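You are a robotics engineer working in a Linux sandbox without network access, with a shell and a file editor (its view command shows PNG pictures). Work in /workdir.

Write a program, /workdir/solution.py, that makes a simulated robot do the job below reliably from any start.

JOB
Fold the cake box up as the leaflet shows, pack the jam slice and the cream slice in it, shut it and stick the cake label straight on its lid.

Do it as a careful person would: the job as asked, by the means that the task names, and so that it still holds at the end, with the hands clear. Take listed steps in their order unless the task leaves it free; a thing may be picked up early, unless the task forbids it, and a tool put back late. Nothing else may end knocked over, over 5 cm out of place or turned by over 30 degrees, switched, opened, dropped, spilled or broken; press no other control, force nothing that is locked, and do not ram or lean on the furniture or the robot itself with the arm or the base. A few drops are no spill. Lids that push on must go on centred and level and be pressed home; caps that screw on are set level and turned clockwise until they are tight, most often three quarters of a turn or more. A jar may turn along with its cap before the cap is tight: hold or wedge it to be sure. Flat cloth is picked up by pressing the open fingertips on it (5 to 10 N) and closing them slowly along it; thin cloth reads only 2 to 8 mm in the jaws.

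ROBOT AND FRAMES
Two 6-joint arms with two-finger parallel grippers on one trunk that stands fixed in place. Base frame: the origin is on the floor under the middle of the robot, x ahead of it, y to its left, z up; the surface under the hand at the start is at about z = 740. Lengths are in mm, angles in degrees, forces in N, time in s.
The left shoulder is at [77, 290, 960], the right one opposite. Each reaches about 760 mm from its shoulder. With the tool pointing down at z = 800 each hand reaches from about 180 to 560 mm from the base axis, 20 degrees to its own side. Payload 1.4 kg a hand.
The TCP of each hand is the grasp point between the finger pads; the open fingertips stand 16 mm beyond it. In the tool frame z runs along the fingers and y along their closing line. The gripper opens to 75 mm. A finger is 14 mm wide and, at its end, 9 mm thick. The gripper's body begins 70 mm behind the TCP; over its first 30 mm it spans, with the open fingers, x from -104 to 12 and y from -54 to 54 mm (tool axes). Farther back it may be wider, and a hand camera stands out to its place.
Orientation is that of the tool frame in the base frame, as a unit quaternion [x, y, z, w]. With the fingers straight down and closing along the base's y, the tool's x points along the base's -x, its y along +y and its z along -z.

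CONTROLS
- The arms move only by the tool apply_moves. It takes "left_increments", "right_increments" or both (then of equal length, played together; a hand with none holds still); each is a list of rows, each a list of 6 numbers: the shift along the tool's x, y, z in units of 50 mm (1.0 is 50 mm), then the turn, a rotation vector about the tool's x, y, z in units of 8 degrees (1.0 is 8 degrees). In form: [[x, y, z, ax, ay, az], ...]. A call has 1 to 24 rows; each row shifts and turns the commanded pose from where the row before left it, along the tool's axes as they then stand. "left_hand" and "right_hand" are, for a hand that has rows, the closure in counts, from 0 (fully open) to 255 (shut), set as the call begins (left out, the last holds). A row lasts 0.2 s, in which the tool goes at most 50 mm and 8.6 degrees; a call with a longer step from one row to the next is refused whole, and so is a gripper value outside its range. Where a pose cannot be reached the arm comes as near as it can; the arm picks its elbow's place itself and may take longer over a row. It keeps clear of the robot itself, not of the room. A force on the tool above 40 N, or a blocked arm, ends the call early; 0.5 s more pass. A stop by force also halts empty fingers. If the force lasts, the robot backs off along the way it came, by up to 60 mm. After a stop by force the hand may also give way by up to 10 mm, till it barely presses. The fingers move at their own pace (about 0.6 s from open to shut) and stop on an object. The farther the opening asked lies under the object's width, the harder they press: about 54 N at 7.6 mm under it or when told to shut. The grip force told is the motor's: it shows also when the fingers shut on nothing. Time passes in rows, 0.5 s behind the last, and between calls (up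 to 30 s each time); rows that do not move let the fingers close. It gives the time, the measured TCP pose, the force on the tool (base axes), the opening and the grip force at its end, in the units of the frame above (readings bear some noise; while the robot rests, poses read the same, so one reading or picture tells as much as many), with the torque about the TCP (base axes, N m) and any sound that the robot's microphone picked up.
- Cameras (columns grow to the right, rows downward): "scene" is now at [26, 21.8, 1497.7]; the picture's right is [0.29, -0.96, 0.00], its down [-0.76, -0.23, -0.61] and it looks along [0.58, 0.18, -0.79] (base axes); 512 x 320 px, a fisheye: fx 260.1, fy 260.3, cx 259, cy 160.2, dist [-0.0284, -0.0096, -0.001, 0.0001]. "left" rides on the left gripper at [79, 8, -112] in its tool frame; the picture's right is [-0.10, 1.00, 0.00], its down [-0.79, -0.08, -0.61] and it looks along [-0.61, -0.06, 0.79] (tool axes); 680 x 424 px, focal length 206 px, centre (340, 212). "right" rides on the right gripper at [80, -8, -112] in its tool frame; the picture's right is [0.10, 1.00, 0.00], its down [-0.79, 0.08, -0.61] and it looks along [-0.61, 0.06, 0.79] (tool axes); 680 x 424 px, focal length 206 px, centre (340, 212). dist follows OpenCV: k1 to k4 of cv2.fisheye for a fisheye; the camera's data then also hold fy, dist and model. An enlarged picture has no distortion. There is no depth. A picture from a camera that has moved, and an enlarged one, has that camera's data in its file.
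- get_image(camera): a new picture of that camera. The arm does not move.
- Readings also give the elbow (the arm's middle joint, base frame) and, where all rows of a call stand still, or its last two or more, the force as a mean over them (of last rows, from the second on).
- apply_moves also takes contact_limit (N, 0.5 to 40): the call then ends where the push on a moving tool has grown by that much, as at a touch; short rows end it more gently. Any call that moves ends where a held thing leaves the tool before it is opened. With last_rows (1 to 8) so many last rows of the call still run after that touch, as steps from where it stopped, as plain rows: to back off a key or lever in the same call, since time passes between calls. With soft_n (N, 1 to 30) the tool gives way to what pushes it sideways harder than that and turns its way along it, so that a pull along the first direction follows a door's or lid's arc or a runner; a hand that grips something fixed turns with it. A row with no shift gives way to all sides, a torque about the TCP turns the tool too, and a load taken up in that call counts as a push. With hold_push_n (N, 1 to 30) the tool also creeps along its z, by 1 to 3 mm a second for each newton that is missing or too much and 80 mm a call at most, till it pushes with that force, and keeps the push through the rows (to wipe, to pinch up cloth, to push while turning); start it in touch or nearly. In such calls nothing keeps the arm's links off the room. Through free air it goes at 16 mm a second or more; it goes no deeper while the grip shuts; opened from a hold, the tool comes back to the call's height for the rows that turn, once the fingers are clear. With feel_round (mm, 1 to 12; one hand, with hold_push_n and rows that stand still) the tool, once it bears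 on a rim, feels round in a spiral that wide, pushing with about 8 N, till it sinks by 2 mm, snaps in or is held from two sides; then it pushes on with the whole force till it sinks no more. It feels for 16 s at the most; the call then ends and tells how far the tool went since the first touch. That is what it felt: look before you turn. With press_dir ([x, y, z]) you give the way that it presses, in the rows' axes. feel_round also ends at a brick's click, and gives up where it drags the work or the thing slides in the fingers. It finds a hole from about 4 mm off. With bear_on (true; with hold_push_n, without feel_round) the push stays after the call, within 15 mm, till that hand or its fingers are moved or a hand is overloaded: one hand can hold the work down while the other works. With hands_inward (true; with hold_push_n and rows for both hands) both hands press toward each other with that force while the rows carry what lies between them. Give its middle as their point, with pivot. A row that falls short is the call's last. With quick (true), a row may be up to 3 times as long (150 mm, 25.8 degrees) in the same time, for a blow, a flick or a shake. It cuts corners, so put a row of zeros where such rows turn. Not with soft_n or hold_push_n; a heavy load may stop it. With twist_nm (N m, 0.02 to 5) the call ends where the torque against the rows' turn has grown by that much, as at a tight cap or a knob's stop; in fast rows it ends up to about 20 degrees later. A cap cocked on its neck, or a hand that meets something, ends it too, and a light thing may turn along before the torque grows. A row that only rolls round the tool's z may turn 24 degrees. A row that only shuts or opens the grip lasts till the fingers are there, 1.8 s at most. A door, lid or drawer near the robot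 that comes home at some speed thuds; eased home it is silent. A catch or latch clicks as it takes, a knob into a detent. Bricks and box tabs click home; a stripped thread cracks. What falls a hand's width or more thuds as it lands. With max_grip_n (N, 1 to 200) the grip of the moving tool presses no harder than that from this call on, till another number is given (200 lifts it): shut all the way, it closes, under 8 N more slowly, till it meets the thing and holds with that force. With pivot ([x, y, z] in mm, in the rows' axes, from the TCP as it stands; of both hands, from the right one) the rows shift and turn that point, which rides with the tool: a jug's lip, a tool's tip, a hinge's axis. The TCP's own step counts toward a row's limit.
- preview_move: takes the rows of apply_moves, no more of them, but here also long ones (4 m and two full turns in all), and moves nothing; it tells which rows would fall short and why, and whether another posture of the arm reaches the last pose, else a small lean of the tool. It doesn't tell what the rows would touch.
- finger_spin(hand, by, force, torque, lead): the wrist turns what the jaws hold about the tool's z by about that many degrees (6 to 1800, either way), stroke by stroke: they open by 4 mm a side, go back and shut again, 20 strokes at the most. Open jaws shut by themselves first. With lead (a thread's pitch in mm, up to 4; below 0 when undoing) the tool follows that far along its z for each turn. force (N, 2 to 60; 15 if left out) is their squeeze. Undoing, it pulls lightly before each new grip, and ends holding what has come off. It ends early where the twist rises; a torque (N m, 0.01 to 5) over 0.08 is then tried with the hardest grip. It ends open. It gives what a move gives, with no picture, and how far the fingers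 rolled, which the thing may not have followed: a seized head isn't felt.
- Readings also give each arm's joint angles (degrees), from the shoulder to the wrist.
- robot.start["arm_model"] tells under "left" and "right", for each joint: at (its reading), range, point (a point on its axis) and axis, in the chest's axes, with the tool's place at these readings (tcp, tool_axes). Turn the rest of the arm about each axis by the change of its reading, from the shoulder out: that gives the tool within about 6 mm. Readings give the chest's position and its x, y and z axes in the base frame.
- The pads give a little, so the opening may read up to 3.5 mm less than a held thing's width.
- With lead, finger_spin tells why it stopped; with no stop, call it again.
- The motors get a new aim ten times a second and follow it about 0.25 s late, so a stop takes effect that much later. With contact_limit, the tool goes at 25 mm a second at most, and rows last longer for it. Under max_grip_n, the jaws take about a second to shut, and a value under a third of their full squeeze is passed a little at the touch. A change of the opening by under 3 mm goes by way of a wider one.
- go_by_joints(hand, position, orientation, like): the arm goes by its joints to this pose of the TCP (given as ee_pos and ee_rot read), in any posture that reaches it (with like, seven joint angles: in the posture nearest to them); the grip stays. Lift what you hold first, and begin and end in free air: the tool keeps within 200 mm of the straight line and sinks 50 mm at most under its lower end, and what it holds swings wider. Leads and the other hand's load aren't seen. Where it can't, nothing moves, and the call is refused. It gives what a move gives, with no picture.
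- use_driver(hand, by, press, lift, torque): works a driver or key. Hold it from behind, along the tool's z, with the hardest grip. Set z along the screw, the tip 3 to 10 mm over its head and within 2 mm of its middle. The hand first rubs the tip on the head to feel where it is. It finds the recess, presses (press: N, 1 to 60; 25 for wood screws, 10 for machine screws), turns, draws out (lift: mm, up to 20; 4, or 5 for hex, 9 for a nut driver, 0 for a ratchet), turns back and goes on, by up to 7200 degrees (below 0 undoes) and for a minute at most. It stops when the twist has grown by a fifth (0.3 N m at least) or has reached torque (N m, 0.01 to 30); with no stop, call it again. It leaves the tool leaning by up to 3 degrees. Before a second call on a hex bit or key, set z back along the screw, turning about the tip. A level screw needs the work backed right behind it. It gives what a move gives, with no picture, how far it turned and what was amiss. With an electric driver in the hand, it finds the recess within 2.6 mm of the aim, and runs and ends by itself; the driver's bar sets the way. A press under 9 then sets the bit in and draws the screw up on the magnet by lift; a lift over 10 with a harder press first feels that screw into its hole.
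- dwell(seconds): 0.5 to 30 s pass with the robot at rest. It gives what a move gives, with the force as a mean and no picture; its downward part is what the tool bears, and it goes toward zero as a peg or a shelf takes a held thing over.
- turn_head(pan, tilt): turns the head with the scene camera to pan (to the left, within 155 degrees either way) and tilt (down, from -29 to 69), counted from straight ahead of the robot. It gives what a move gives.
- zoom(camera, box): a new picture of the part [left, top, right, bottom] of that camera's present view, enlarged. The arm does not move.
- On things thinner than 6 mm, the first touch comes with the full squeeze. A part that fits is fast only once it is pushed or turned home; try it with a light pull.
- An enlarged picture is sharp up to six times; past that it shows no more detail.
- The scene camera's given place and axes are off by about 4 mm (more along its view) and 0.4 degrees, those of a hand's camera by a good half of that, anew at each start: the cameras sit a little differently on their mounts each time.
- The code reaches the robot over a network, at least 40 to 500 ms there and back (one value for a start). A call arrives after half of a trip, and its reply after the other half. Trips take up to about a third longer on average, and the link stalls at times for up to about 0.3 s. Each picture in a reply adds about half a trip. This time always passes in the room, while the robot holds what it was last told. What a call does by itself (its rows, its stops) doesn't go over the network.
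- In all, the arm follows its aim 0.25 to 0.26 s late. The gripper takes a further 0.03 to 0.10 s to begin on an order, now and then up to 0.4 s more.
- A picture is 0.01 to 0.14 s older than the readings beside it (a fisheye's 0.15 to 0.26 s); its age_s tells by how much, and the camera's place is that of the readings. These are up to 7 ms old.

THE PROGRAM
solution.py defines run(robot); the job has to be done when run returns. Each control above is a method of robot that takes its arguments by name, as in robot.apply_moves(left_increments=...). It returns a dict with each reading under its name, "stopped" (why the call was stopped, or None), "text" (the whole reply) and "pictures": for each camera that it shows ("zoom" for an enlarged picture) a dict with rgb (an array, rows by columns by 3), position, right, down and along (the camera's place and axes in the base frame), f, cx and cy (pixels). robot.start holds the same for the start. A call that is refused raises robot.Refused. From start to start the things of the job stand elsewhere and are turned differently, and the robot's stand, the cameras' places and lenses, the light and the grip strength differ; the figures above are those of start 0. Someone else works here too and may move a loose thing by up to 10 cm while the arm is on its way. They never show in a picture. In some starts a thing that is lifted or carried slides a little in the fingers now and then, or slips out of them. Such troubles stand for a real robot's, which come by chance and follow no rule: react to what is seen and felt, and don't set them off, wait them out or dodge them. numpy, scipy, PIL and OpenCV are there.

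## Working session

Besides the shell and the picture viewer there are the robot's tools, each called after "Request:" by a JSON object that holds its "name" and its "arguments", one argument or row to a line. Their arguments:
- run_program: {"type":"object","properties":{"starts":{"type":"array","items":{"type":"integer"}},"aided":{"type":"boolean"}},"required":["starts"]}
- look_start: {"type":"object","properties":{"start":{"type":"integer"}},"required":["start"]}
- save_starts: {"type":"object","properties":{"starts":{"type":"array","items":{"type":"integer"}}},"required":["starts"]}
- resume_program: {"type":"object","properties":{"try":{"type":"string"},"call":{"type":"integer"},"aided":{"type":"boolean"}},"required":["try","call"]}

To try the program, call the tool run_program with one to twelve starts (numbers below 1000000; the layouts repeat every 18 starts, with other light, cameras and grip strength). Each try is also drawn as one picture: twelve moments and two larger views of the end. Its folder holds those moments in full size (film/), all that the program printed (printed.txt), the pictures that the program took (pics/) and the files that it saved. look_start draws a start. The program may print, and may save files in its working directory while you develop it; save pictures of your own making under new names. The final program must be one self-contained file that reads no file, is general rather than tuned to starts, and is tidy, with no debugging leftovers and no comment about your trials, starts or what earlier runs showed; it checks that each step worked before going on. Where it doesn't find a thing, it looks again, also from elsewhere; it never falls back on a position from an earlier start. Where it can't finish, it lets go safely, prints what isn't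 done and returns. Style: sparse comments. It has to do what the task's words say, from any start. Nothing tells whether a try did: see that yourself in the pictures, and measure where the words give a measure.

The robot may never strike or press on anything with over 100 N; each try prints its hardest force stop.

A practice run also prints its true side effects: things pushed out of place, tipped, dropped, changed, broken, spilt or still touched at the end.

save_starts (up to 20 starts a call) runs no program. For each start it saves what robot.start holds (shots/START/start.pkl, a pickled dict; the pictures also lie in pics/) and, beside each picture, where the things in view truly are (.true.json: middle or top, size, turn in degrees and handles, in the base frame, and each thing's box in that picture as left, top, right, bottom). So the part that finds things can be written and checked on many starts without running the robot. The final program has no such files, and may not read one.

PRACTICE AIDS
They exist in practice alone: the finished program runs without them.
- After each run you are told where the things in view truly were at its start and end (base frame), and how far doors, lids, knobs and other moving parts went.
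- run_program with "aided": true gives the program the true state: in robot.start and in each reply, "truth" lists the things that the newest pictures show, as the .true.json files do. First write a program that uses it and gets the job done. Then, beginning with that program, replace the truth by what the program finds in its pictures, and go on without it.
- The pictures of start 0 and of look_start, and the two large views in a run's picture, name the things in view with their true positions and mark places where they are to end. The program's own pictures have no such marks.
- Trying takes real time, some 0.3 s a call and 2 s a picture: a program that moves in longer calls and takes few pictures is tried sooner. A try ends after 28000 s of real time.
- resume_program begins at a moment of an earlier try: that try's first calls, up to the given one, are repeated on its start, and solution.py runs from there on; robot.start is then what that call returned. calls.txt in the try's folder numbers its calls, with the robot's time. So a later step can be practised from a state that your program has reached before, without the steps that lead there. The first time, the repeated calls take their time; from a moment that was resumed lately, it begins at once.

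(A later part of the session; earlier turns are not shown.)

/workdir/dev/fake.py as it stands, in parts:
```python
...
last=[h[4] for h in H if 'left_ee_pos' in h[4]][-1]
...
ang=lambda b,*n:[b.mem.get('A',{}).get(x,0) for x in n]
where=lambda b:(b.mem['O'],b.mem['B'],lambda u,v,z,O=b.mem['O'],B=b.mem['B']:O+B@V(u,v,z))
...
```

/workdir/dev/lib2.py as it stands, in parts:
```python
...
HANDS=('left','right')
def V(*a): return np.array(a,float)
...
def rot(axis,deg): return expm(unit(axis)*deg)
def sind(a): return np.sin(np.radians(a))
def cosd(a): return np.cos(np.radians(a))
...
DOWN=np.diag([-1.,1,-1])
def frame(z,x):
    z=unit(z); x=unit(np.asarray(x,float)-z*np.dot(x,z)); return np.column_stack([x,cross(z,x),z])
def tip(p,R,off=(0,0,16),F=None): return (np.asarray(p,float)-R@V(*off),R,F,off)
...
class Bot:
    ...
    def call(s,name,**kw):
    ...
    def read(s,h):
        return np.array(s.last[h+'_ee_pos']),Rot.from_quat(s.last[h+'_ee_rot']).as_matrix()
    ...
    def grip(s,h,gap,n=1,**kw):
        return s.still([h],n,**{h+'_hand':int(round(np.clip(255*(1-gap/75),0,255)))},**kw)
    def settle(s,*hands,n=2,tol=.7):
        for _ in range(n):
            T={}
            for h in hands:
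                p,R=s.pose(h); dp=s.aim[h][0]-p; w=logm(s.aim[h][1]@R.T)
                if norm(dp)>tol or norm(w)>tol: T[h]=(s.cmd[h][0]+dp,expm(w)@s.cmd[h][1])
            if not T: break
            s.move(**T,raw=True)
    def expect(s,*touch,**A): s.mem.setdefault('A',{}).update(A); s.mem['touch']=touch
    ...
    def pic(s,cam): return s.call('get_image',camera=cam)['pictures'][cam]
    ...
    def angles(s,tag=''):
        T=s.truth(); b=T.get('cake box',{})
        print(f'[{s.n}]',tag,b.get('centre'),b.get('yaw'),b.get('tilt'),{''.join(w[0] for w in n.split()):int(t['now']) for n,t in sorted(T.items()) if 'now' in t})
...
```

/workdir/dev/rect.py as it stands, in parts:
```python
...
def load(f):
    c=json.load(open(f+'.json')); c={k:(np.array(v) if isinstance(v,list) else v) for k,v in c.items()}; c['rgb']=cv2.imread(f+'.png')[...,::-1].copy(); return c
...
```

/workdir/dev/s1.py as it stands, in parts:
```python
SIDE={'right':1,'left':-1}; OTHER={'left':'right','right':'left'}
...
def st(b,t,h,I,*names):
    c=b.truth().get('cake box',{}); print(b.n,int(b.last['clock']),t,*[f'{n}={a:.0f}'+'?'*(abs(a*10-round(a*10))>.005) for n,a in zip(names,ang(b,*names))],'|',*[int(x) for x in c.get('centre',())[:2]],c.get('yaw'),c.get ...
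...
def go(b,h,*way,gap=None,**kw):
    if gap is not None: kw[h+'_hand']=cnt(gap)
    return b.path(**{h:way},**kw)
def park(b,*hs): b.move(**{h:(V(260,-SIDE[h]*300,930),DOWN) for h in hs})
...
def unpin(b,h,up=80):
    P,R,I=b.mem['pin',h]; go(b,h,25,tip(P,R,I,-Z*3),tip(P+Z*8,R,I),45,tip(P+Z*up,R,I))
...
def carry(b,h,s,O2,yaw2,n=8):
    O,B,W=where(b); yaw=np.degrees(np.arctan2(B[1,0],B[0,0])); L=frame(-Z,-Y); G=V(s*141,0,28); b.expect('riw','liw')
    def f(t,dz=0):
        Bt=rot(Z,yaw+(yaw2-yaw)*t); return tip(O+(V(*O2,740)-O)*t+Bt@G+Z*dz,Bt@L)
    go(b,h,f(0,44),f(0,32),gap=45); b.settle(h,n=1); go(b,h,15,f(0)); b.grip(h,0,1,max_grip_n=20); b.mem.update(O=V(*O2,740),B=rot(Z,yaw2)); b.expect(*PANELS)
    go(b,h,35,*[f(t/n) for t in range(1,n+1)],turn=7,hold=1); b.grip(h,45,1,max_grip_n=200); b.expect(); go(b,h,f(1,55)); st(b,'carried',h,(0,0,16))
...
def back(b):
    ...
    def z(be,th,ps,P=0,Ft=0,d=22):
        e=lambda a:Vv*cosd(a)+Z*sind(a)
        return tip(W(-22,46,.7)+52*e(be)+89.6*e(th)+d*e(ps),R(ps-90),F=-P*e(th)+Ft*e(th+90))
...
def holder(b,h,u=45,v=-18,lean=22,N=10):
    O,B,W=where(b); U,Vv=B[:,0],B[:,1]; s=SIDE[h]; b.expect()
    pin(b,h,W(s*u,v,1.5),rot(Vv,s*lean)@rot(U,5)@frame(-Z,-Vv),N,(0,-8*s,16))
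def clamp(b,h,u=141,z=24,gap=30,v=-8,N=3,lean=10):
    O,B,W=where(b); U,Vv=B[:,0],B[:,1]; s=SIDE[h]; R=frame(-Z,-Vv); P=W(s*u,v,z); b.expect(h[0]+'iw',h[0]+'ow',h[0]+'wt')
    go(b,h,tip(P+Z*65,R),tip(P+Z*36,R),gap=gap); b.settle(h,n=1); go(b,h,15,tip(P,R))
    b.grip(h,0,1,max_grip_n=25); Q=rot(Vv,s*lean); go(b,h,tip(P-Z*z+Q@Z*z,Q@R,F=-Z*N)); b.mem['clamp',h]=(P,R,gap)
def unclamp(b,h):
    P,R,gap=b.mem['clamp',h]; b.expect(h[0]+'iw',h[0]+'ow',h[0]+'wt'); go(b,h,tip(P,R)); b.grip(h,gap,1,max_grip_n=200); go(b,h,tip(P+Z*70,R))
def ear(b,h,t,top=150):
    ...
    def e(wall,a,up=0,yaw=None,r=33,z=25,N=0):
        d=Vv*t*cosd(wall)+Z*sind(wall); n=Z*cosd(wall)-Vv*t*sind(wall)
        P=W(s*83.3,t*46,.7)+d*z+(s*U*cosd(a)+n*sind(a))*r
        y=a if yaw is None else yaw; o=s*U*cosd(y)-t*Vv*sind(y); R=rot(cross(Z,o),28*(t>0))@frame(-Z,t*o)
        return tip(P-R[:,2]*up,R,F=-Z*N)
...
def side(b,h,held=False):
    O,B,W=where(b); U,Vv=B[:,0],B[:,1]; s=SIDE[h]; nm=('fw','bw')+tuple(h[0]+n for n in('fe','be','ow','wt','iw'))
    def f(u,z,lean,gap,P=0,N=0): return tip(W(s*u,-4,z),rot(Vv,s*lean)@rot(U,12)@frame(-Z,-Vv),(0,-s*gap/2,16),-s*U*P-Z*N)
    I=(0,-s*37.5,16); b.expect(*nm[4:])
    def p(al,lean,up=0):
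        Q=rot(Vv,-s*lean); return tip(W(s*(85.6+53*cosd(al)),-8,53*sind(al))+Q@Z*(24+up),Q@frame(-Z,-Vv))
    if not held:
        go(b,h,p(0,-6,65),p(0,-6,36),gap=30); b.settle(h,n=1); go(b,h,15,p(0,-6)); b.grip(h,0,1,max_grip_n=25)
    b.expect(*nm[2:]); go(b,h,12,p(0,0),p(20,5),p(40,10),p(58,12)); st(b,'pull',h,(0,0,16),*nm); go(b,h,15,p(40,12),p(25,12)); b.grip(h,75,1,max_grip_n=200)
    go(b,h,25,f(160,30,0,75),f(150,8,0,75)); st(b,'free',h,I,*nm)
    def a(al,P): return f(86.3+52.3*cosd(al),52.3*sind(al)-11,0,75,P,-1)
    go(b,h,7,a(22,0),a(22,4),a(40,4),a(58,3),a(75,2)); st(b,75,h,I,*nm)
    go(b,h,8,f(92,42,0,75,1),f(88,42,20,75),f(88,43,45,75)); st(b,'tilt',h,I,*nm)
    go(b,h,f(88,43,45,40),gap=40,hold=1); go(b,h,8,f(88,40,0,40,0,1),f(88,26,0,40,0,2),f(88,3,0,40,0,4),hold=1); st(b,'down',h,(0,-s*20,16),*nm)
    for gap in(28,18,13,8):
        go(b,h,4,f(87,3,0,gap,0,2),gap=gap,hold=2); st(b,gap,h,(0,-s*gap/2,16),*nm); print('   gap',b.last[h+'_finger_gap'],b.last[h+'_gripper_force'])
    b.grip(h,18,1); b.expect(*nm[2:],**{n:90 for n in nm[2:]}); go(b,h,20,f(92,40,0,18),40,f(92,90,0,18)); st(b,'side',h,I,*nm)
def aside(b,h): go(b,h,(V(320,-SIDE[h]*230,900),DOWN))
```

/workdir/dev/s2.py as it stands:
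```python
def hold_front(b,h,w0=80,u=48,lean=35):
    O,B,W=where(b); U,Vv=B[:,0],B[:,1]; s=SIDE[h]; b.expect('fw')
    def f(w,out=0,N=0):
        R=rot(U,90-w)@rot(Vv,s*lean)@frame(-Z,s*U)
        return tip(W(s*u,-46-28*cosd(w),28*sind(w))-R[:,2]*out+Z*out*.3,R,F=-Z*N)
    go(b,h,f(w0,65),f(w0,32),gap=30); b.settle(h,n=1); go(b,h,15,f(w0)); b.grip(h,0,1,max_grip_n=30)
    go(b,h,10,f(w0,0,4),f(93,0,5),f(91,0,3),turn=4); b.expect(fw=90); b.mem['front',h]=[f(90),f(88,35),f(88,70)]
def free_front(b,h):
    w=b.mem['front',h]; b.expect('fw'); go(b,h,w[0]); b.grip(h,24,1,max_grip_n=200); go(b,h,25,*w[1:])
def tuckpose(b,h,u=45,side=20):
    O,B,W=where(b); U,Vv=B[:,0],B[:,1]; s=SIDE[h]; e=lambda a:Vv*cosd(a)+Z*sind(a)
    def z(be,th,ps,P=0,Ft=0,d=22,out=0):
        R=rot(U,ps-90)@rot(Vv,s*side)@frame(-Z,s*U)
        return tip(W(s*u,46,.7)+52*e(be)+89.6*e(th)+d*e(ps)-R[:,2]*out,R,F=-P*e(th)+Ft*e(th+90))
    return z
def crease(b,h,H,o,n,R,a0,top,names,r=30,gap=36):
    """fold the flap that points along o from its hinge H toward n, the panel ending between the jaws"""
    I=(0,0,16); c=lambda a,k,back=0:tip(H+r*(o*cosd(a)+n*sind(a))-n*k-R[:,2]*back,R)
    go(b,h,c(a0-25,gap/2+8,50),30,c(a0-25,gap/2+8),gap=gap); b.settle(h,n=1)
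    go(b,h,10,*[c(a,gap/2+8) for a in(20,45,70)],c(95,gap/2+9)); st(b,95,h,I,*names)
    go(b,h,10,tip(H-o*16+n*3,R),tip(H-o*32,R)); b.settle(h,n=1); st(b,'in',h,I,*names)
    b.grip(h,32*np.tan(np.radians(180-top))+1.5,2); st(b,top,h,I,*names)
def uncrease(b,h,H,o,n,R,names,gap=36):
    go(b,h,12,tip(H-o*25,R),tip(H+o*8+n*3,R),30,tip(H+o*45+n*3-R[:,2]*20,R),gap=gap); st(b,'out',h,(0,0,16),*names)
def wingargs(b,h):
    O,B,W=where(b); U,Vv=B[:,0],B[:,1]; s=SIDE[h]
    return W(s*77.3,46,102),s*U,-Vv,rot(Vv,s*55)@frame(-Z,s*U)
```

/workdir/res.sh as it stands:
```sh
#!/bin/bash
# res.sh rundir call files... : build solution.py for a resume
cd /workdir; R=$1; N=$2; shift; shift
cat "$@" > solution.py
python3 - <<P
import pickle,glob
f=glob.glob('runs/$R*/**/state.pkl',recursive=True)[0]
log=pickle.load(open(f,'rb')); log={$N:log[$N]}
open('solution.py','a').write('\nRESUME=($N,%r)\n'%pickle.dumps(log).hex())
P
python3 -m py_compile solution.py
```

```bash
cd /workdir
cat >> dev/s2.py <<'E'
def need(b,**lim):
    for n,(lo,hi) in lim.items():
        a=ang(b,n)[0]
        if not lo<=a<=hi and not hasattr(type(b.r),'physical'): park(b,*HANDS); raise RuntimeError(f'{n}={a}')
def resync(b,*hs):
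    for h in hs:
        p,R=b.cmd[h]; b.call('go_by_joints',hand=h,position=[*map(float,p)],orientation=[*map(float,Rot.from_matrix(R).as_quat())],like=list(b.last[h+'_joint angles'])); b.cmd[h]=(p,R)
def shut(b,h,top=140,u=20):
    O,B,W=where(b); U,Vv=B[:,0],B[:,1]; s=SIDE[h]; g=OTHER[h]; I=(0,0,16); nm=('fw','bw','l','tf','llw','rlw'); e=lambda a:Vv*cosd(a)+Z*sind(a); H=W(s*u,46,52.7)
    def f(phi,along,depth,lean,gap,side=20,N=0,back=0):
        R=rot(U,lean)@rot(Vv,s*side)@frame(-Z,s*U); P=H+e(90+phi)*along+e(180+phi)*depth
        return tip(P+e(180+lean)*gap/2-R[:,2]*back,R,F=-Z*N)
    b.expect('tf','l'); G=36
    def c(a,k=G+8,lean=0,back=0): return f(0,89.6+30*cosd(a),30*sind(a)-k,lean,G,back=back)
    go(b,h,c(-15,back=35),30,c(-15),gap=G); b.settle(h,n=1)
    go(b,h,10,c(20),c(45),c(70,lean=-5),c(95,G+9,-10)); st(b,95,h,I,*nm)
    go(b,h,10,f(0,72,-5,-15,G),f(0,58,-4,-15,G)); b.settle(h,n=1); st(b,'in',h,I,*nm)
    G=2*32*sind(90-top/2)+1.5; go(b,h,5,f(0,58,-1,-15,G),gap=G,hold=2); st(b,top,h,I,*nm); b.expect('tf','l','llw','rlw',tf=top)
    uncrease(b,g,*wingargs(b,g),nm); go(b,g,(V(300,-SIDE[g]*300,930),DOWN))
    for phi in(15,30,45,60,70):
        go(b,h,10,f(phi,58,-1,phi-15-phi/14,G,N=4),turn=6); b.expect('tf','l','llw','rlw',l=phi); st(b,phi,h,I,*nm)
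    O,B,W=where(b); U,Vv=B[:,0],B[:,1]; H=W(s*u,46,52.7)
    for phi,lean,G in((71,32,28),(72,15,36),(73,0,52)):
        go(b,h,6,f(phi,58,-1,lean,G,N=4),gap=G,turn=5); st(b,(phi,lean),h,I,*nm)
    b.expect('tf','l',l=88,tf=90)
    for phi,N in((82,5),(90,6),(91,10)):
        go(b,h,6,f(phi,58,-1,-8,G,N=N),hold=2); st(b,(phi,N),h,I,*nm)
    go(b,h,6,f(88,58,-1,-8,G),f(80,58,-4,-8,G),30,f(80,58,-4,-8,G,back=60)); st(b,'shut',h,I,*nm)
E
cat > dev/e36.py <<'E'
def main(b):
    back(b); need(b,bw=(62,90)); park(b,'left'); resync(b,'left'); carry(b,'right',1,(370,0),-90); resync(b,'right')
    clamp(b,'left'); ear(b,'right',-1); ear(b,'right',1); unclamp(b,'left'); resync(b,*HANDS); need(b,rfe=(65,95),rbe=(65,95))
    clamp(b,'right'); ear(b,'left',-1); ear(b,'left',1); resync(b,'left'); need(b,lfe=(65,95),lbe=(65,95))
    holder(b,'left'); side(b,'right',True); unpin(b,'left'); aside(b,'left'); resync(b,*HANDS); need(b,row=(85,95),riw=(80,100))
    holder(b,'right',u=38); side(b,'left'); unpin(b,'right'); aside(b,'left'); resync(b,*HANDS); need(b,low=(85,95),liw=(80,100)); print('TRAY',b.n)
    lid(b)
def lid(b):
    I=(0,0,16); nm=('fw','bw','l','tf','llw','rlw'); b.expect(fw=67,bw=66,l=-46,tf=35,**{s+n:90 for s in'lr' for n in('ow','wt','iw','fe','be')})
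    O,B,W=where(b); U,Vv=B[:,0],B[:,1]; h='right'; R=frame(-Z,-Vv); b.expect('rwt','row','riw')
    go(b,h,tip(W(83,-4,100),R),tip(W(83,-4,60),R),gap=0); b.settle(h)
    for N,lean in((6,0),(12,0),(12,-8)):
        go(b,h,8,tip(W(83,-4,54),rot(Vv,lean)@R,F=-Z*N),hold=2); st(b,('press',N,lean),h,I,'row','rwt','riw')
    go(b,h,15,tip(W(83,-4,60),R),tip(W(100,-4,110),R)); st(b,'up',h,I,'row','rwt','riw')
    aside(b,h); hold_front(b,'left',67); st(b,'front',h,I,*nm); z=tuckpose(b,h); b.expect('tf','l')
    go(b,h,z(66,20,100,out=75),z(66,20,100,out=45),gap=70); b.settle(h,n=1); go(b,h,15,z(66,20,100,d=18)); b.grip(h,0,1,max_grip_n=30); st(b,'grip',h,I,*nm)
    for p in((80,30,100,2),(94,45,100,3),(94,70,100,2),(92,92,100,2,2)):
        go(b,h,15,z(*p)); st(b,p,h,I,*nm)
    b.settle(h,n=1); b.expect(bw=90,l=0,tf=10); free_front(b,'left'); go(b,'left',tip(W(-170,-30,110),wingargs(b,'left')[3])); st(b,'free',h,I,*nm); b.expect('llw','l'); a=wingargs(b,'left')
    crease(b,'left',*a,0,160,nm); uncrease(b,'left',*a,nm); b.expect('tf',llw=82)
    b.grip(h,30,1,max_grip_n=200); go(b,h,z(90,90,100,out=50)); st(b,'let go',h,I,*nm); go(b,h,tip(W(170,-30,130),wingargs(b,h)[3])); b.expect('tf','l',bw=83,l=-9,tf=25)
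    h='left'; z=tuckpose(b,h); go(b,h,tip(W(-130,30,215),z(83,74,100)[1]),z(83,74,100,out=45),gap=60); b.settle(h,n=1); go(b,h,15,z(83,74,100,d=18)); b.grip(h,0,1,max_grip_n=30); st(b,'grip',h,I,*nm)
    go(b,h,15,z(90,90,100,4,1)); b.settle(h,n=1); b.expect('rlw','l',bw=90,l=0,tf=10); st(b,'up',h,I,*nm)
    crease(b,'right',*wingargs(b,'right'),0,160,nm); b.expect('tf',rlw=160); b.grip(h,30,1,max_grip_n=200); go(b,h,z(90,90,100,out=40)); b.expect(tf=25)
    shut(b,h); park(b,*HANDS); b.pic('scene'); b.angles()
E
./res.sh 056 84 dev/lib2.py dev/card.py dev/s1.py dev/s2.py dev/e36.py; python3 dev/fake.py 056 84 2>&1 | grep -v "ear:" | tail -40
```

```text
102 ['run:139', 'main:338', 'back:240', 'go:185'] {'arms': (4, 1, 'body', 'arm1')}
dry run done
```

Request:
{"name": "resume_program", "arguments": {
  "try": "056_start3",
  "call": 84,
  "aided": true
}}

```text
start 3: the program crashed; ended at 328 s after 109 calls; force stops 0; side effects: none; picture: runs/059_start3/film.png
truly, at the start (base frame, mm): cake box middle [407.0, -41.0, 741.0], turned -89.0 degrees; jam slice middle [354.0, 199.0, 753.0], turned -63.0 degrees; cake box inside top [411.0, -41.0, 742.0], turned -89.0 degrees; cream slice middle [621.0, 228.0, 753.0], turned -139.0 degrees; cake label middle [468.0, -371.0, 815.0], turned -108.0 degrees; cake box right front ear middle [339.0, -145.0, 741.0], turned to -0.0 degrees (shut 90.0, open 0.0); cake box left front ear middle [335.0, 61.0, 741.0], turned to -0.0 degrees (shut 90.0, open 0.0); cake box right outer wall middle [409.0, -153.0, 741.0], turned to -0.0 degrees (shut 90.0, open 0.0); cake box right wall top middle [409.0, -181.0, 741.0], turned to -0.0 degrees (shut 90.0, open 0.0); cake box front wall middle [335.0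, -42.0, 741.0], turned to 0.0 degrees (shut 90.0, open 0.0); cake box right inner wall middle [410.0, -209.0, 741.0], turned to -0.0 degrees (shut 90.0, open 0.0); cake box left outer wall middle [405.0, 71.0, 741.0], turned to -0.0 degrees (shut 90.0, open 0.0); cake box left wall top middle [405.0, 99.0, 741.0], turned to -0.0 degrees (shut 90.0, open 0.0); cake box left inner wall middle [404.0, 127.0, 741.0], turned to -0.0 degrees (shut 90.0, open 0.0); cake box right back ear middle [479.0, -143.0, 741.0], turned to 0.0 degrees (shut 90.0, open 0.0); cake box left back ear middle [475.0, 63.0, 741.0], turned to 0.0 degrees (shut 90.0, open 0.0)
truly, at the end (base frame, mm): cake box middle [371.0, -5.0, 741.0], turned -92.0 degrees; jam slice middle [337.0, 356.0, 753.0], turned -1.0 degrees; cake box inside top [375.0, -5.0, 742.0], turned -92.0 degrees; cream slice middle [621.0, 228.0, 753.0], turned -139.0 degrees; cake label middle [468.0, -371.0, 815.0], turned -108.0 degrees; cake box left inner wall middle [375.0, 139.0, 771.0], turned to 1.1 degrees (shut 90.0, open 0.0); cake box left wall top middle [375.0, 134.0, 744.0], turned to 78.1 degrees (shut 90.0, open 0.0); cake box right wall top middle [369.0, -91.0, 794.0], turned to 70.4 degrees (shut 90.0, open 0.0); cake box right front ear middle [337.0, -88.0, 769.0], turned to 88.5 degrees (shut 90.0, open 0.0); cake box left front ear middle [341.0, 85.0, 769.0], turned to 75.4 degrees (shut 90.0, open 0.0); cake box right outer wall middle [369.0, -92.0, 767.0], turned to 87.0 degrees (shut 90.0, open 0.0); cake box left outer wall middle [374.0, 107.0, 741.0], turned to 0.6 degrees (shut 90.0, open 0.0); cake box right inner wall middle [369.0, -67.0, 781.0], turned to 55.8 degrees (shut 90.0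, open 0.0); cake box right back ear middle [407.0, -90.0, 771.0], turned to 88.0 degrees (shut 90.0, open 0.0); cake box left back ear middle [412.0, 83.0, 771.0], turned to 72.8 degrees (shut 90.0, open 0.0); label feeder middle [513.0, -386.0, 777.0], turned -108.0 degrees
truly, parts that move: cake box right front ear turns from 90 (shut) to 0 (open) degrees: -0 at the start, -25.8 to 148.5 on the way, 88.5 at the end; cake box left front ear turns from 90 (shut) to 0 (open) degrees: -0 at the start, -25.8 to 148.6 on the way, 75.4 at the end; cake box right outer wall turns from 90 (shut) to 0 (open) degrees: -0 at the start, -0.8 to 90 on the way, 87 at the end; cake box right wall top turns from 90 (shut) to 0 (open) degrees: -0 at the start, -0 to 145.9 on the way, 70.4 at the end; cake box front wall turns from 90 (shut) to 0 (open) degrees: 0 at the start, 0 to 149.8 on the way, 77.5 at the end; cake box right inner wall turns from 90 (shut) to 0 (open) degrees: -0 at the start, -0 to 107.8 on the way, 55.8 at the end; cake box left outer wall turns from 90 (shut) to 0 (open) degrees: -0 at the start, -0.3 to 0.6 on the way, 0.6 at the end; cake box left wall top turns from 90 (shut) to 0 (open) degrees: -0 at the start, -0 to 153.2 on the way, 78.1 at the end
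 | 369 -3 -91.0  [55 26 28] [-11  10  -2]
142 247 ear bw=89? rbe=75 rlw=-1? l=-43? | 369 -3 -91.0  [ 90 -12  78] [ 0 -3  2]
157 266 grip fw=89 lfe=14 | 368 -5 -91.0  [-114  -43   27] [0 0 0]
158 270 150 fw=90 lfe=149 | 370 -5 -92.0  [-58 -31  28] [ 0 -1 -3]
161 274 ear fw=79 lfe=76 | 369 -5 -91.0  [-86 -16  84] [2 3 2]
166 282 grip bw=89? lbe=0 llw=-7 l=-43? | 372 -5 -92.0  [-115   48   27] [0 1 0]
167 287 150 bw=88 lbe=145 llw=-1 l=-45 | 371 -5 -92.0  [-55  27  28] [-1 -1 -3]
170 292 ear bw=88? lbe=74 llw=-1? l=-45? | 371 -5 -92.0  [-89 -11  78] [-4 -7  1]
175 299 pull fw=77 bw=71 rfe=78 rbe=74 row=53 rwt=48 riw=1 | 371 -5 -92.0  [112  -9  67] [-6  7  1]
178 303 free fw=79 bw=71 rfe=76 rbe=74 row=23 rwt=71 riw=5 | 371 -5 -92.0  [151  -3  10] [-1  0 -2]
179 306 75 fw=74 bw=67 rfe=86 rbe=85 row=81 rwt=71 riw=5 | 371 -5 -92.0  [92  2 43] [-4  3  0]
180 308 tilt fw=74 bw=67 rfe=87 rbe=86 row=83 rwt=71 riw=5 | 371 -5 -92.0  [91 -5 40] [0 2 0]
182 312 down fw=77 bw=67 rfe=93 rbe=89 row=90 rwt=74 riw=68 | 371 -5 -92.0  [87 -7  3] [ 0 -1 -4]
183 314 28 fw=77 bw=66 rfe=92 rbe=89 row=90 rwt=72 riw=90 | 371 -5 -92.0  [90 -7  4] [ 3 -4 -3]
   gap 27.8 0.1
184 315 18 fw=77 bw=66 rfe=92 rbe=89 row=90 rwt=73 riw=94 | 371 -5 -92.0  [86 -6  3] [ 0  1 -2]
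   gap 18.2 1.2
185 317 13 fw=77 bw=66 rfe=89 rbe=89 row=89 rwt=72 riw=103 | 371 -5 -92.0  [88 -6  3] [-1  2 -3]
   gap 13.4 0.0
186 318 8 fw=77 bw=66 rfe=89 rbe=89 row=90 rwt=71 riw=108 | 371 -4 -92.0  [86 -6  3] [ 1  0 -2]
   gap 8.3 0.6
188 321 side fw=78 bw=66 rfe=89 rbe=88 row=87 rwt=71 riw=56 | 371 -4 -92.0  [121  -6  87] [ 0 -2  1]
Traceback (most recent call last):
  File "solution.py", line 139, in run
    try: main(b)
         ~~~~^^^
  File "solution.py", line 341, in main
    holder(b,'left'); side(b,'right',True); unpin(b,'left'); aside(b,'left'); resync(b,*HANDS); need(b,row=(85,95),riw=(80,100))
                                                                                                ~~~~^^^^^^^^^^^^^^^^^^^^^^^^^^^^
  File "solution.py", line 312, in need
    if not lo<=a<=hi and not hasattr(type(b.r),'physical'): park(b,*HANDS); raise RuntimeError(f'{n}={a}')
                                                                            ^^^^^^^^^^^^^^^^^^^^^^^^^^^^^^
RuntimeError: riw=55.8
```

```bash
cd /workdir; python3 - <<'E'
s=open('dev/s1.py').read()
a=s.index("    go(b,h,f(88,43,45,40),gap=40"); z=s.index("def aside")
s=s[:a]+'''    for attempt in range(2):
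        if attempt: go(b,h,f(92,70,45,40),gap=40)
        go(b,h,f(88,43,45,40),gap=40,hold=1); go(b,h,8,f(88,40,0,40,0,1),f(88,26,0,40,0,2),f(88,3,0,40,0,4),hold=1); st(b,'down',h,(0,-s*20,16),*nm)
        for gap in(28,18,11):
            go(b,h,4,f(87,3,0,gap,0,2),gap=gap,hold=2); st(b,gap,h,(0,-s*gap/2,16),*nm)
        b.grip(h,0,2,max_grip_n=25); st(b,'firm',h,(0,-s*3,16),*nm); print('   gap',b.last[h+'_finger_gap'],b.last[h+'_gripper_force'])
        b.grip(h,18,1,max_grip_n=200); b.expect(*nm[2:],**{n:90 for n in nm[2:]}); go(b,h,20,f(92,40,0,18),40,f(92,90,0,18)); st(b,'side',h,I,*nm)
        if ang(b,nm[-1])[0]>80: break
'''+s[z:]
open('dev/s1.py','w').write(s)
E
./res.sh 056 84 dev/lib2.py dev/card.py dev/s1.py dev/s2.py dev/e36.py; python3 dev/fake.py 056 84 2>&1 | grep -v "ear:" | tail
```

```text
102 ['run:139', 'main:342', 'back:240', 'go:185'] {'arms': (4, 1, 'body', 'arm1')}
dry run done
```

Request:
{"name": "resume_program", "arguments": {
  "try": "056_start3",
  "call": 84,
  "aided": true
}}

```text
start 3: the program crashed; ended at 345 s after 120 calls; force stops 0; side effects: none; picture: runs/060_start3/film.png
truly, at the start (base frame, mm): cake box middle [407.0, -41.0, 741.0], turned -89.0 degrees; jam slice middle [354.0, 199.0, 753.0], turned -63.0 degrees; cake box inside top [411.0, -41.0, 742.0], turned -89.0 degrees; cream slice middle [621.0, 228.0, 753.0], turned -139.0 degrees; cake label middle [468.0, -371.0, 815.0], turned -108.0 degrees; cake box right front ear middle [339.0, -145.0, 741.0], turned to -0.0 degrees (shut 90.0, open 0.0); cake box left front ear middle [335.0, 61.0, 741.0], turned to -0.0 degrees (shut 90.0, open 0.0); cake box right outer wall middle [409.0, -153.0, 741.0], turned to -0.0 degrees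 (shut 90.0, open 0.0); cake box right wall top middle [409.0, -181.0, 741.0], turned to -0.0 degrees (shut 90.0, open 0.0); cake box front wall middle [335.0, -42.0, 741.0], turned to 0.0 degrees (shut 90.0, open 0.0); cake box right inner wall middle [410.0, -209.0, 741.0], turned to -0.0 degrees (shut 90.0, open 0.0); cake box left outer wall middle [405.0, 71.0, 741.0], turned to -0.0 degrees (shut 90.0, open 0.0); cake box left wall top middle [405.0, 99.0, 741.0], turned to -0.0 degrees (shut 90.0, open 0.0); cake box left inner wall middle [404.0, 127.0, 741.0], turned to -0.0 degrees (shut 90.0, open 0.0); cake box right back ear middle [479.0, -143.0, 741.0], turned to 0.0 degrees (shut 90.0, open 0.0); cake box left back ear middle [475.0, 63.0, 741.0], turned to 0.0 degrees (shut 90.0, open 0.0)
truly, at the end (base frame, mm): cake box middle [377.0, -1.0, 741.0], turned -91.0 degrees; jam slice middle [337.0, 356.0, 753.0], turned -1.0 degrees; cake box inside top [381.0, -1.0, 742.0], turned -91.0 degrees; cream slice middle [621.0, 228.0, 753.0], turned -139.0 degrees; cake label middle [468.0, -371.0, 815.0], turned -108.0 degrees; cake box left inner wall middle [379.0, 144.0, 771.0], turned to 0.4 degrees (shut 90.0, open 0.0); cake box left wall top middle [379.0, 138.0, 744.0], turned to 74.9 degrees (shut 90.0, open 0.0); cake box left front ear middle [346.0, 88.0, 769.0], turned to 75.3 degrees (shut 90.0, open 0.0); cake box right wall top middle [376.0, -87.0, 794.0], turned to 68.3 degrees (shut 90.0, open 0.0); cake box right front ear middle [344.0, -84.0, 769.0], turned to 88.5 degrees (shut 90.0, open 0.0); cake box left outer wall middle [379.0, 111.0, 741.0], turned to 0.9 degrees (shut 90.0, open 0.0); cake box right outer wall middle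 [376.0, -88.0, 767.0], turned to 87.0 degrees (shut 90.0, open 0.0); cake box right inner wall middle [377.0, -64.0, 781.0], turned to 59.1 degrees (shut 90.0, open 0.0); cake box left back ear middle [417.0, 87.0, 771.0], turned to 76.9 degrees (shut 90.0, open 0.0); cake box right back ear middle [415.0, -85.0, 771.0], turned to 88.0 degrees (shut 90.0, open 0.0); label feeder middle [513.0, -386.0, 777.0], turned -108.0 degrees
truly, parts that move: cake box right front ear turns from 90 (shut) to 0 (open) degrees: -0 at the start, -9.8 to 148.7 on the way, 88.5 at the end; cake box left front ear turns from 90 (shut) to 0 (open) degrees: -0 at the start, -9.8 to 148.2 on the way, 75.3 at the end; cake box right outer wall turns from 90 (shut) to 0 (open) degrees: -0 at the start, -3.6 to 90.3 on the way, 87 at the end; cake box right wall top turns from 90 (shut) to 0 (open) degrees: -0 at the start, -0 to 68.3 on the way, 68.3 at the end; cake box front wall turns from 90 (shut) to 0 (open) degrees: 0 at the start, 0 to 90.7 on the way, 76.9 at the end; cake box right inner wall turns from 90 (shut) to 0 (open) degrees: -0 at the start, -0 to 111.1 on the way, 59.1 at the end; cake box left outer wall turns from 90 (shut) to 0 (open) degrees: -0 at the start, -1.4 to 1 on the way, 0.9 at the end; cake box left wall top turns from 90 (shut) to 0 (open) degrees: -0 at the start, -0 to 86.6 on the way, 74.9 at the end
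e=76 rbe=74 row=22 rwt=77? riw=5 | 376 -3 -91.0  [153  -2  11] [-2 -1 -2]
180 307 75 fw=74 bw=66 rfe=86 rbe=85 row=80 rwt=77? riw=5 | 376 -3 -91.0  [92  1 43] [-5  5  0]
181 309 tilt fw=74 bw=66 rfe=86 rbe=85 row=81 rwt=77? riw=5 | 376 -3 -91.0  [92 -3 41] [-1 -5 -1]
183 313 down fw=76 bw=66 rfe=89 rbe=89 row=88 rwt=77? riw=72 | 376 -3 -91.0  [88 -7  3] [-2  2 -5]
184 315 28 fw=76 bw=66 rfe=94 rbe=90 row=90 rwt=77? riw=84 | 376 -2 -91.0  [85 -6  4] [ 4 -3 -2]
  [185] ['stopped in row 3 (right hand): the held thing left the tool; the commanded pose is now the measured one']
186 317 18 fw=76 bw=66 rfe=89 rbe=89 row=89 rwt=77? riw=106 | 377 -1 -91.0  [89 -6  3] [-1  1 -3]
187 319 11 fw=76 bw=66 rfe=89 rbe=89 row=90 rwt=77? riw=107 | 377 -1 -91.0  [85 -4  3] [ 1  1 -2]
188 320 firm fw=76 bw=66 rfe=89 rbe=89 row=90 rwt=77? riw=111 | 377 -1 -91.0  [83 -5  3] [-1  2 -2]
   gap 5.6 26.2
190 323 side fw=76 bw=66 rfe=88 rbe=88 row=87 rwt=77? riw=58 | 377 -1 -91.0  [121  -4  85] [-1 -1  3]
193 329 down fw=76 bw=66 rfe=89 rbe=89 row=89 rwt=77? riw=80 | 377 -1 -91.0  [91 -7  3] [-5  6 -5]
194 330 28 fw=76 bw=66 rfe=92 rbe=89 row=90 rwt=77? riw=85 | 377 -1 -91.0  [84 -5  3] [ 2  0 -2]
195 332 18 fw=76 bw=66 rfe=89 rbe=89 row=89 rwt=77? riw=98 | 377 -1 -91.0  [85 -5  3] [ 0  0 -2]
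196 334 11 fw=76 bw=66 rfe=89 rbe=89 row=89 rwt=77? riw=104 | 377 0 -91.0  [84 -4  3] [ 1 -1 -2]
197 335 firm fw=77 bw=66 rfe=89 rbe=89 row=90 rwt=77? riw=109 | 377 0 -91.0  [83 -4  3] [ 1 -1 -2]
   gap 6.2 26.6
199 338 side fw=77 bw=66 rfe=88 rbe=88 row=87 rwt=77? riw=60 | 377 0 -91.0  [120  -6  85] [-2  4  3]
Traceback (most recent call last):
  File "solution.py", line 139, in run
    try: main(b)
         ~~~~^^^
  File "solution.py", line 345, in main
    holder(b,'left'); side(b,'right',True); unpin(b,'left'); aside(b,'left'); resync(b,*HANDS); need(b,row=(85,95),riw=(80,100))
                                                                                                ~~~~^^^^^^^^^^^^^^^^^^^^^^^^^^^^
  File "solution.py", line 316, in need
    if not lo<=a<=hi and not hasattr(type(b.r),'physical'): park(b,*HANDS); raise RuntimeError(f'{n}={a}')
                                                                            ^^^^^^^^^^^^^^^^^^^^^^^^^^^^^^
RuntimeError: riw=59.1
```

```bash
cd /workdir
python3 - <<'E'
import pickle
H=pickle.load(open('runs/060_start3/hist.pkl','rb'))
print([(h[0],h[2].get('hand')) for h in H if h[1]=='go_by_joints'])
for h in H:
    if h[1]=='go_by_joints': print(h[0],h[4]['clock'],H[H.index(h)-1][4]['clock'],h[4]['text'][:100].replace('\n',' | '))
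E
cat >> dev/s2.py <<'E'
def ears_down(b,h,N=10):
    O,B,W=where(b); U,Vv=B[:,0],B[:,1]; s=SIDE[h]; R=rot(Vv,s*12)@frame(-Z,s*U); nm=('fw','bw',h[0]+'fe',h[0]+'be'); I=(0,0,16); b.expect(*nm[2:])
    P=lambda z,N=0:tip(W(s*91,2,z),R,F=-Z*N)
    go(b,h,P(95),P(60),gap=44); b.settle(h); go(b,h,8,P(49,3),P(48,7),hold=1); st(b,'land',h,I,*nm)
    for gap,z in((34,45),(24,43),(14,41)): go(b,h,P(z,8),gap=gap,hold=2); st(b,gap,h,I,*nm)
    go(b,h,P(41,N)); b.expect(*nm[2:],fw=90,bw=90); b.mem['pin',h]=(W(s*91,2,42),R,I)
E
python3 - <<'E'
s=open('/workdir/dev/e36.py').read()
a=s.index('    back(b)'); z=s.index("    holder(b,'left')")
s=s[:a]+s[z:].replace("holder(b,'left');","ears_down(b,'left');").replace("b.expect(fw=67,bw=66,l=-46,tf=35,","b.expect(fw=83,bw=83,l=-46,tf=35,").replace("hold_front(b,'left',67)","hold_front(b,'left',83)").replace("z(66,20,100","z(83,37,100").replace("(80,30,100,2),(94,45,100,3),(94,70,100,2)","(90,45,100,1),(91,70,100,1)")
open('/workdir/dev/e37.py','w').write(s)
E
```

```text
[(112, 'left'), (120, 'right'), (147, 'left'), (148, 'right'), (172, 'left'), (202, 'left'), (203, 'right')]
112 191.7 190.9 clock: 191.7 | left_ee_pos: [264.6, 297.4, 928.1] | left_ee_rot: [0.007, 1.0, -0.008, 0.011] | left_force:
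120 207.0 206.3 clock: 207.0 | left_ee_pos: [265.0, 297.7, 928.3] | left_ee_rot: [0.007, 1.0, -0.007, 0.012] | left_force:
147 251.1 250.3 clock: 251.1 | left_ee_pos: [361.1, 132.8, 847.9] | left_ee_rot: [0.002, 1.0, -0.012, 0.005] | left_force:
148 251.9 251.1 clock: 251.9 | left_ee_pos: [361.2, 132.8, 848.0] | left_ee_rot: [0.002, 1.0, -0.012, 0.005] | left_force:
172 294.2 293.4 clock: 294.2 | left_ee_pos: [355.6, 83.6, 833.7] | left_ee_rot: [0.042, 0.968, -0.018, 0.246] | left_force
202 342.5 341.7 clock: 342.5 | left_ee_pos: [322.8, 226.6, 898.1] | left_ee_rot: [0.006, 1.0, -0.003, 0.008] | left_force:
203 343.3 342.5 clock: 343.3 | left_ee_pos: [323.1, 226.4, 898.0] | left_ee_rot: [0.006, 1.0, -0.003, 0.009] | left_force:
```

```bash
cd /workdir; ./res.sh 060 172 dev/lib2.py dev/card.py dev/s1.py dev/s2.py dev/e37.py; python3 dev/fake.py 060 172 2>&1 | tail
```

```text
183 ['run:139', 'main:348', 'side:275', 'go:185'] {'arms': (2, 13, 'arm1', 'arm1')}
183 ['run:139', 'main:348', 'side:276', 'go:185'] {'P arms': (-15, 0, 'arm1', 'arm1')}
184 ['run:139', 'main:348', 'side:276', 'go:185'] {'arms': (-5, 0, 'arm1', 'arm1')}
185 ['run:139', 'main:348', 'side:279', 'go:185'] {'P arms': (0, 0, 'arm1', 'arm1')}
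196 ['run:139', 'main:349', 'holder:244', 'pin:188', 'go:185'] {'r>l': (0, 'up92', 1), 'r>rlw': (-5, 'up92', 1)}
197 ['run:139', 'main:349', 'holder:244', 'pin:189', 'go:185'] {'r>l': (-3, 'up92', 0), 'r>rlw': (-5, 'up92', 0)}
201 ['run:139', 'main:349', 'side:272', 'go:185'] {'l>llw': (-1, 'up92', 0), 'l>tf': (-1, 'up92', 2)}
202 ['run:139', 'main:349', 'side:272', 'go:185'] {'l>tf': (-1, 'up114', 1), 'l>l': (0, 'up92', 1), 'l>llw': (2, 'up92', 1)}
215 ['run:139', 'main:349', 'unpin:191', 'go:185'] {'r>l': (-3, 'up92', 0), 'r>rlw': (-6, 'up92', 1)}
dry run done
```

```bash
cd /workdir; sed -i 's/R=rot(Vv,s\*12)@frame(-Z,s\*U); nm/R=rot(Vv,s*22)@frame(-Z,s*U); nm/' dev/s2.py
sed -i 's/rot(Vv,s\*lean)@rot(U,12)@frame(-Z,-Vv),(0,-s\*gap\/2,16)/rot(Vv,s*lean)@rot(U,16)@frame(-Z,-Vv),(0,-s*gap\/2,16)/; s/Q@Z\*(24+up),Q@frame(-Z,-Vv))/Q@Z*(24+up),Q@rot(U,0 if held else 12)@frame(-Z,-Vv))/; s/rot(Vv,s\*lean)@rot(U,5)@frame/rot(Vv,s*lean)@rot(U,14)@frame/' dev/s1.py
./res.sh 060 172 dev/lib2.py dev/card.py dev/s1.py dev/s2.py dev/e37.py; python3 dev/fake.py 060 172 2>&1 | tail
```

```text
178 ['run:139', 'main:348', 'side:272', 'go:185'] {'r>rlw': (-1, 'up92', 0), 'r>tf': (-1, 'up92', 2)}
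179 ['run:139', 'main:348', 'side:272', 'go:185'] {'r>tf': (-1, 'up114', 1), 'r>l': (0, 'up92', 1), 'r>rlw': (2, 'up92', 1)}
dry run done
```

Request:
{"name": "resume_program", "arguments": {
  "try": "060_start3",
  "call": 172,
  "aided": true
}}

```text
start 3: the program crashed; ended at 351 s after 36 calls; force stops 0; side effects: none; picture: runs/061_start3/film.png
truly, at the start (base frame, mm): cake box middle [407.0, -41.0, 741.0], turned -89.0 degrees; jam slice middle [354.0, 199.0, 753.0], turned -63.0 degrees; cake box inside top [411.0, -41.0, 742.0], turned -89.0 degrees; cream slice middle [621.0, 228.0, 753.0], turned -139.0 degrees; cake label middle [468.0, -371.0, 815.0], turned -108.0 degrees; cake box right front ear middle [339.0, -145.0, 741.0], turned to -0.0 degrees (shut 90.0, open 0.0); cake box left front ear middle [335.0, 61.0, 741.0], turned to -0.0 degrees (shut 90.0, open 0.0); cake box right outer wall middle [409.0, -153.0, 741.0], turned to -0.0 degrees (shut 90.0, open 0.0); cake box right wall top middle [409.0, -181.0, 741.0], turned to -0.0 degrees (shut 90.0, open 0.0); cake box front wall middle [335.0, -42.0, 741.0], turned to 0.0 degrees (shut 90.0, open 0.0); cake box right inner wall middle [410.0, -209.0, 741.0], turned to -0.0 degrees (shut 90.0, open 0.0); cake box left outer wall middle [405.0, 71.0, 741.0], turned to -0.0 degrees (shut 90.0, open 0.0); cake box left wall top middle [405.0, 99.0, 741.0], turned to -0.0 degrees (shut 90.0, open 0.0); cake box left inner wall middle [404.0, 127.0, 741.0], turned to -0.0 degrees (shut 90.0, open 0.0); cake box right back ear middle [479.0, -143.0, 741.0], turned to 0.0 degrees (shut 90.0, open 0.0); cake box left back ear middle [475.0, 63.0, 741.0], turned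 to 0.0 degrees (shut 90.0, open 0.0)
truly, at the end (base frame, mm): cake box middle [380.0, -5.0, 741.0], turned -90.0 degrees; jam slice middle [337.0, 356.0, 753.0], turned -1.0 degrees; cake box inside top [384.0, -5.0, 742.0], turned -90.0 degrees; cream slice middle [621.0, 228.0, 753.0], turned -139.0 degrees; cake label middle [468.0, -371.0, 815.0], turned -108.0 degrees; cake box right inner wall middle [380.0, -149.0, 771.0], turned to 4.3 degrees (shut 90.0, open 0.0); cake box left inner wall middle [379.0, 143.0, 770.0], turned to -1.0 degrees (shut 90.0, open 0.0); cake box right wall top middle [380.0, -143.0, 743.0], turned to 75.2 degrees (shut 90.0, open 0.0); cake box left wall top middle [379.0, 134.0, 744.0], turned to 69.8 degrees (shut 90.0, open 0.0); cake box right front ear middle [348.0, -93.0, 768.0], turned to 76.6 degrees (shut 90.0, open 0.0); cake box left front ear middle [346.0, 87.0, 768.0], turned to 63.6 degrees (shut 90.0, open 0.0); cake box right outer wall middle [380.0, -117.0, 741.0], turned to 0.1 degrees (shut 90.0, open 0.0); cake box left outer wall middle [379.0, 107.0, 741.0], turned to 0.5 degrees (shut 90.0, open 0.0); cake box right back ear middle [415.0, -92.0, 770.0], turned to 78.9 degrees (shut 90.0, open 0.0); cake box left back ear middle [417.0, 88.0, 770.0], turned to 61.9 degrees (shut 90.0, open 0.0); label feeder middle [513.0, -386.0, 777.0], turned -108.0 degrees
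truly, parts that move: cake box right front ear turns from 90 (shut) to 0 (open) degrees: -0 at the start, -9.8 to 148.3 on the way, 76.6 at the end; cake box left front ear turns from 90 (shut) to 0 (open) degrees: -0 at the start, -9.8 to 149.3 on the way, 63.6 at the end; cake box right outer wall turns from 90 (shut) to 0 (open) degrees: -0 at the start, -2.7 to 12.8 on the way, 0.1 at the end; cake box right wall top turns from 90 (shut) to 0 (open) degrees: -0 at the start, -0 to 75.2 on the way, 75.2 at the end; cake box front wall turns from 90 (shut) to 0 (open) degrees: 0 at the start, 0 to 92.5 on the way, 79 at the end; cake box right inner wall turns from 90 (shut) to 0 (open) degrees: -0 at the start, -0 to 9.6 on the way, 4.3 at the end; cake box left outer wall turns from 90 (shut) to 0 (open) degrees: -0 at the start, -2.1 to 8.7 on the way, 0.5 at the end; cake box left wall top turns from 90 (shut) to 0 (open) degrees: -0 at the start, -0 to 86.9 on the way, 69.8 at the end
w=88? rfe=76 rbe=75 row=13 rwt=77? riw=1 | 381 -4 -88.0 9 [125  -7  71] [-4  1  0]
184 310 free fw=88? bw=88? rfe=118 rbe=124 row=0 rwt=77? riw=5 | 380 -6 -89.0  [154   1  16] [-5  4 -5]
185 314 75 fw=92 bw=87 rfe=110 rbe=79 row=2 rwt=77? riw=9 | 380 -6 -89.0  [88  3 44] [-4  4  0]
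186 316 tilt fw=92? bw=87? rfe=110 rbe=79 row=1 rwt=77? riw=10 | 380 -6 -89.0  [90 -3 44] [-1 -1 -2]
188 320 down fw=92 bw=87? rfe=85 rbe=79 row=0 rwt=77? riw=4 | 380 -6 -89.0  [ 91 -10   4] [-2  2 -6]
189 322 28 fw=92 bw=87? rfe=90 rbe=86 row=0 rwt=77? riw=4 | 380 -6 -89.0  [86 -9  4] [ 2 -1 -3]
190 323 18 fw=92 bw=87? rfe=99 rbe=89 row=0 rwt=77? riw=4 | 380 -6 -89.0  [84 -9  4] [ 5 -4 -3]
191 324 11 fw=92 bw=87? rfe=103 rbe=90 row=0 rwt=77? riw=4 | 380 -6 -89.0  [83 -8  4] [ 4 -4 -3]
192 326 firm fw=92 bw=87? rfe=92 rbe=89 row=0 rwt=77? riw=4 | 379 -5 -90.0  [84 -9  4] [ 1 -3 -3]
   gap 1.4 26.5
194 328 side fw=92? bw=87? rfe=92 rbe=79 row=0 rwt=77? riw=4 | 379 -5 -90.0  [120  -6  87] [-1  2  2]
197 335 down fw=92 bw=87? rfe=92 rbe=79 row=0 rwt=77? riw=4 | 379 -5 -90.0  [ 91 -11   4] [-3  4 -6]
198 336 28 fw=92 bw=87? rfe=92 rbe=87 row=0 rwt=77? riw=4 | 379 -5 -90.0  [84 -9  4] [ 2  1 -3]
199 337 18 fw=92 bw=87? rfe=95 rbe=88 row=0 rwt=77? riw=4 | 379 -5 -90.0  [83 -9  4] [ 4 -1 -3]
200 338 11 fw=92 bw=87? rfe=95 rbe=88 row=0 rwt=77? riw=4 | 379 -4 -90.0  [84 -9  4] [ 1  2 -3]
201 340 firm fw=92 bw=87? rfe=91 rbe=88 row=0 rwt=77? riw=4 | 379 -4 -90.0  [84 -9  4] [ 1 -1 -3]
   gap 1.4 26.2
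203 343 side fw=92? bw=87? rfe=90 rbe=79 row=0 rwt=77? riw=4 | 379 -4 -90.0  [123  -7  89] [-3  4  1]
Traceback (most recent call last):
  File "solution.py", line 139, in run
    try: main(b)
         ~~~~^^^
  File "solution.py", line 348, in main
    ears_down(b,'left'); side(b,'right',True); unpin(b,'left'); aside(b,'left'); resync(b,*HANDS); need(b,row=(85,95),riw=(80,100))
                                                                                                   ~~~~^^^^^^^^^^^^^^^^^^^^^^^^^^^^
  File "solution.py", line 316, in need
    if not lo<=a<=hi and not hasattr(type(b.r),'physical'): park(b,*HANDS); raise RuntimeError(f'{n}={a}')
                                                                            ^^^^^^^^^^^^^^^^^^^^^^^^^^^^^^
RuntimeError: row=0.1
```

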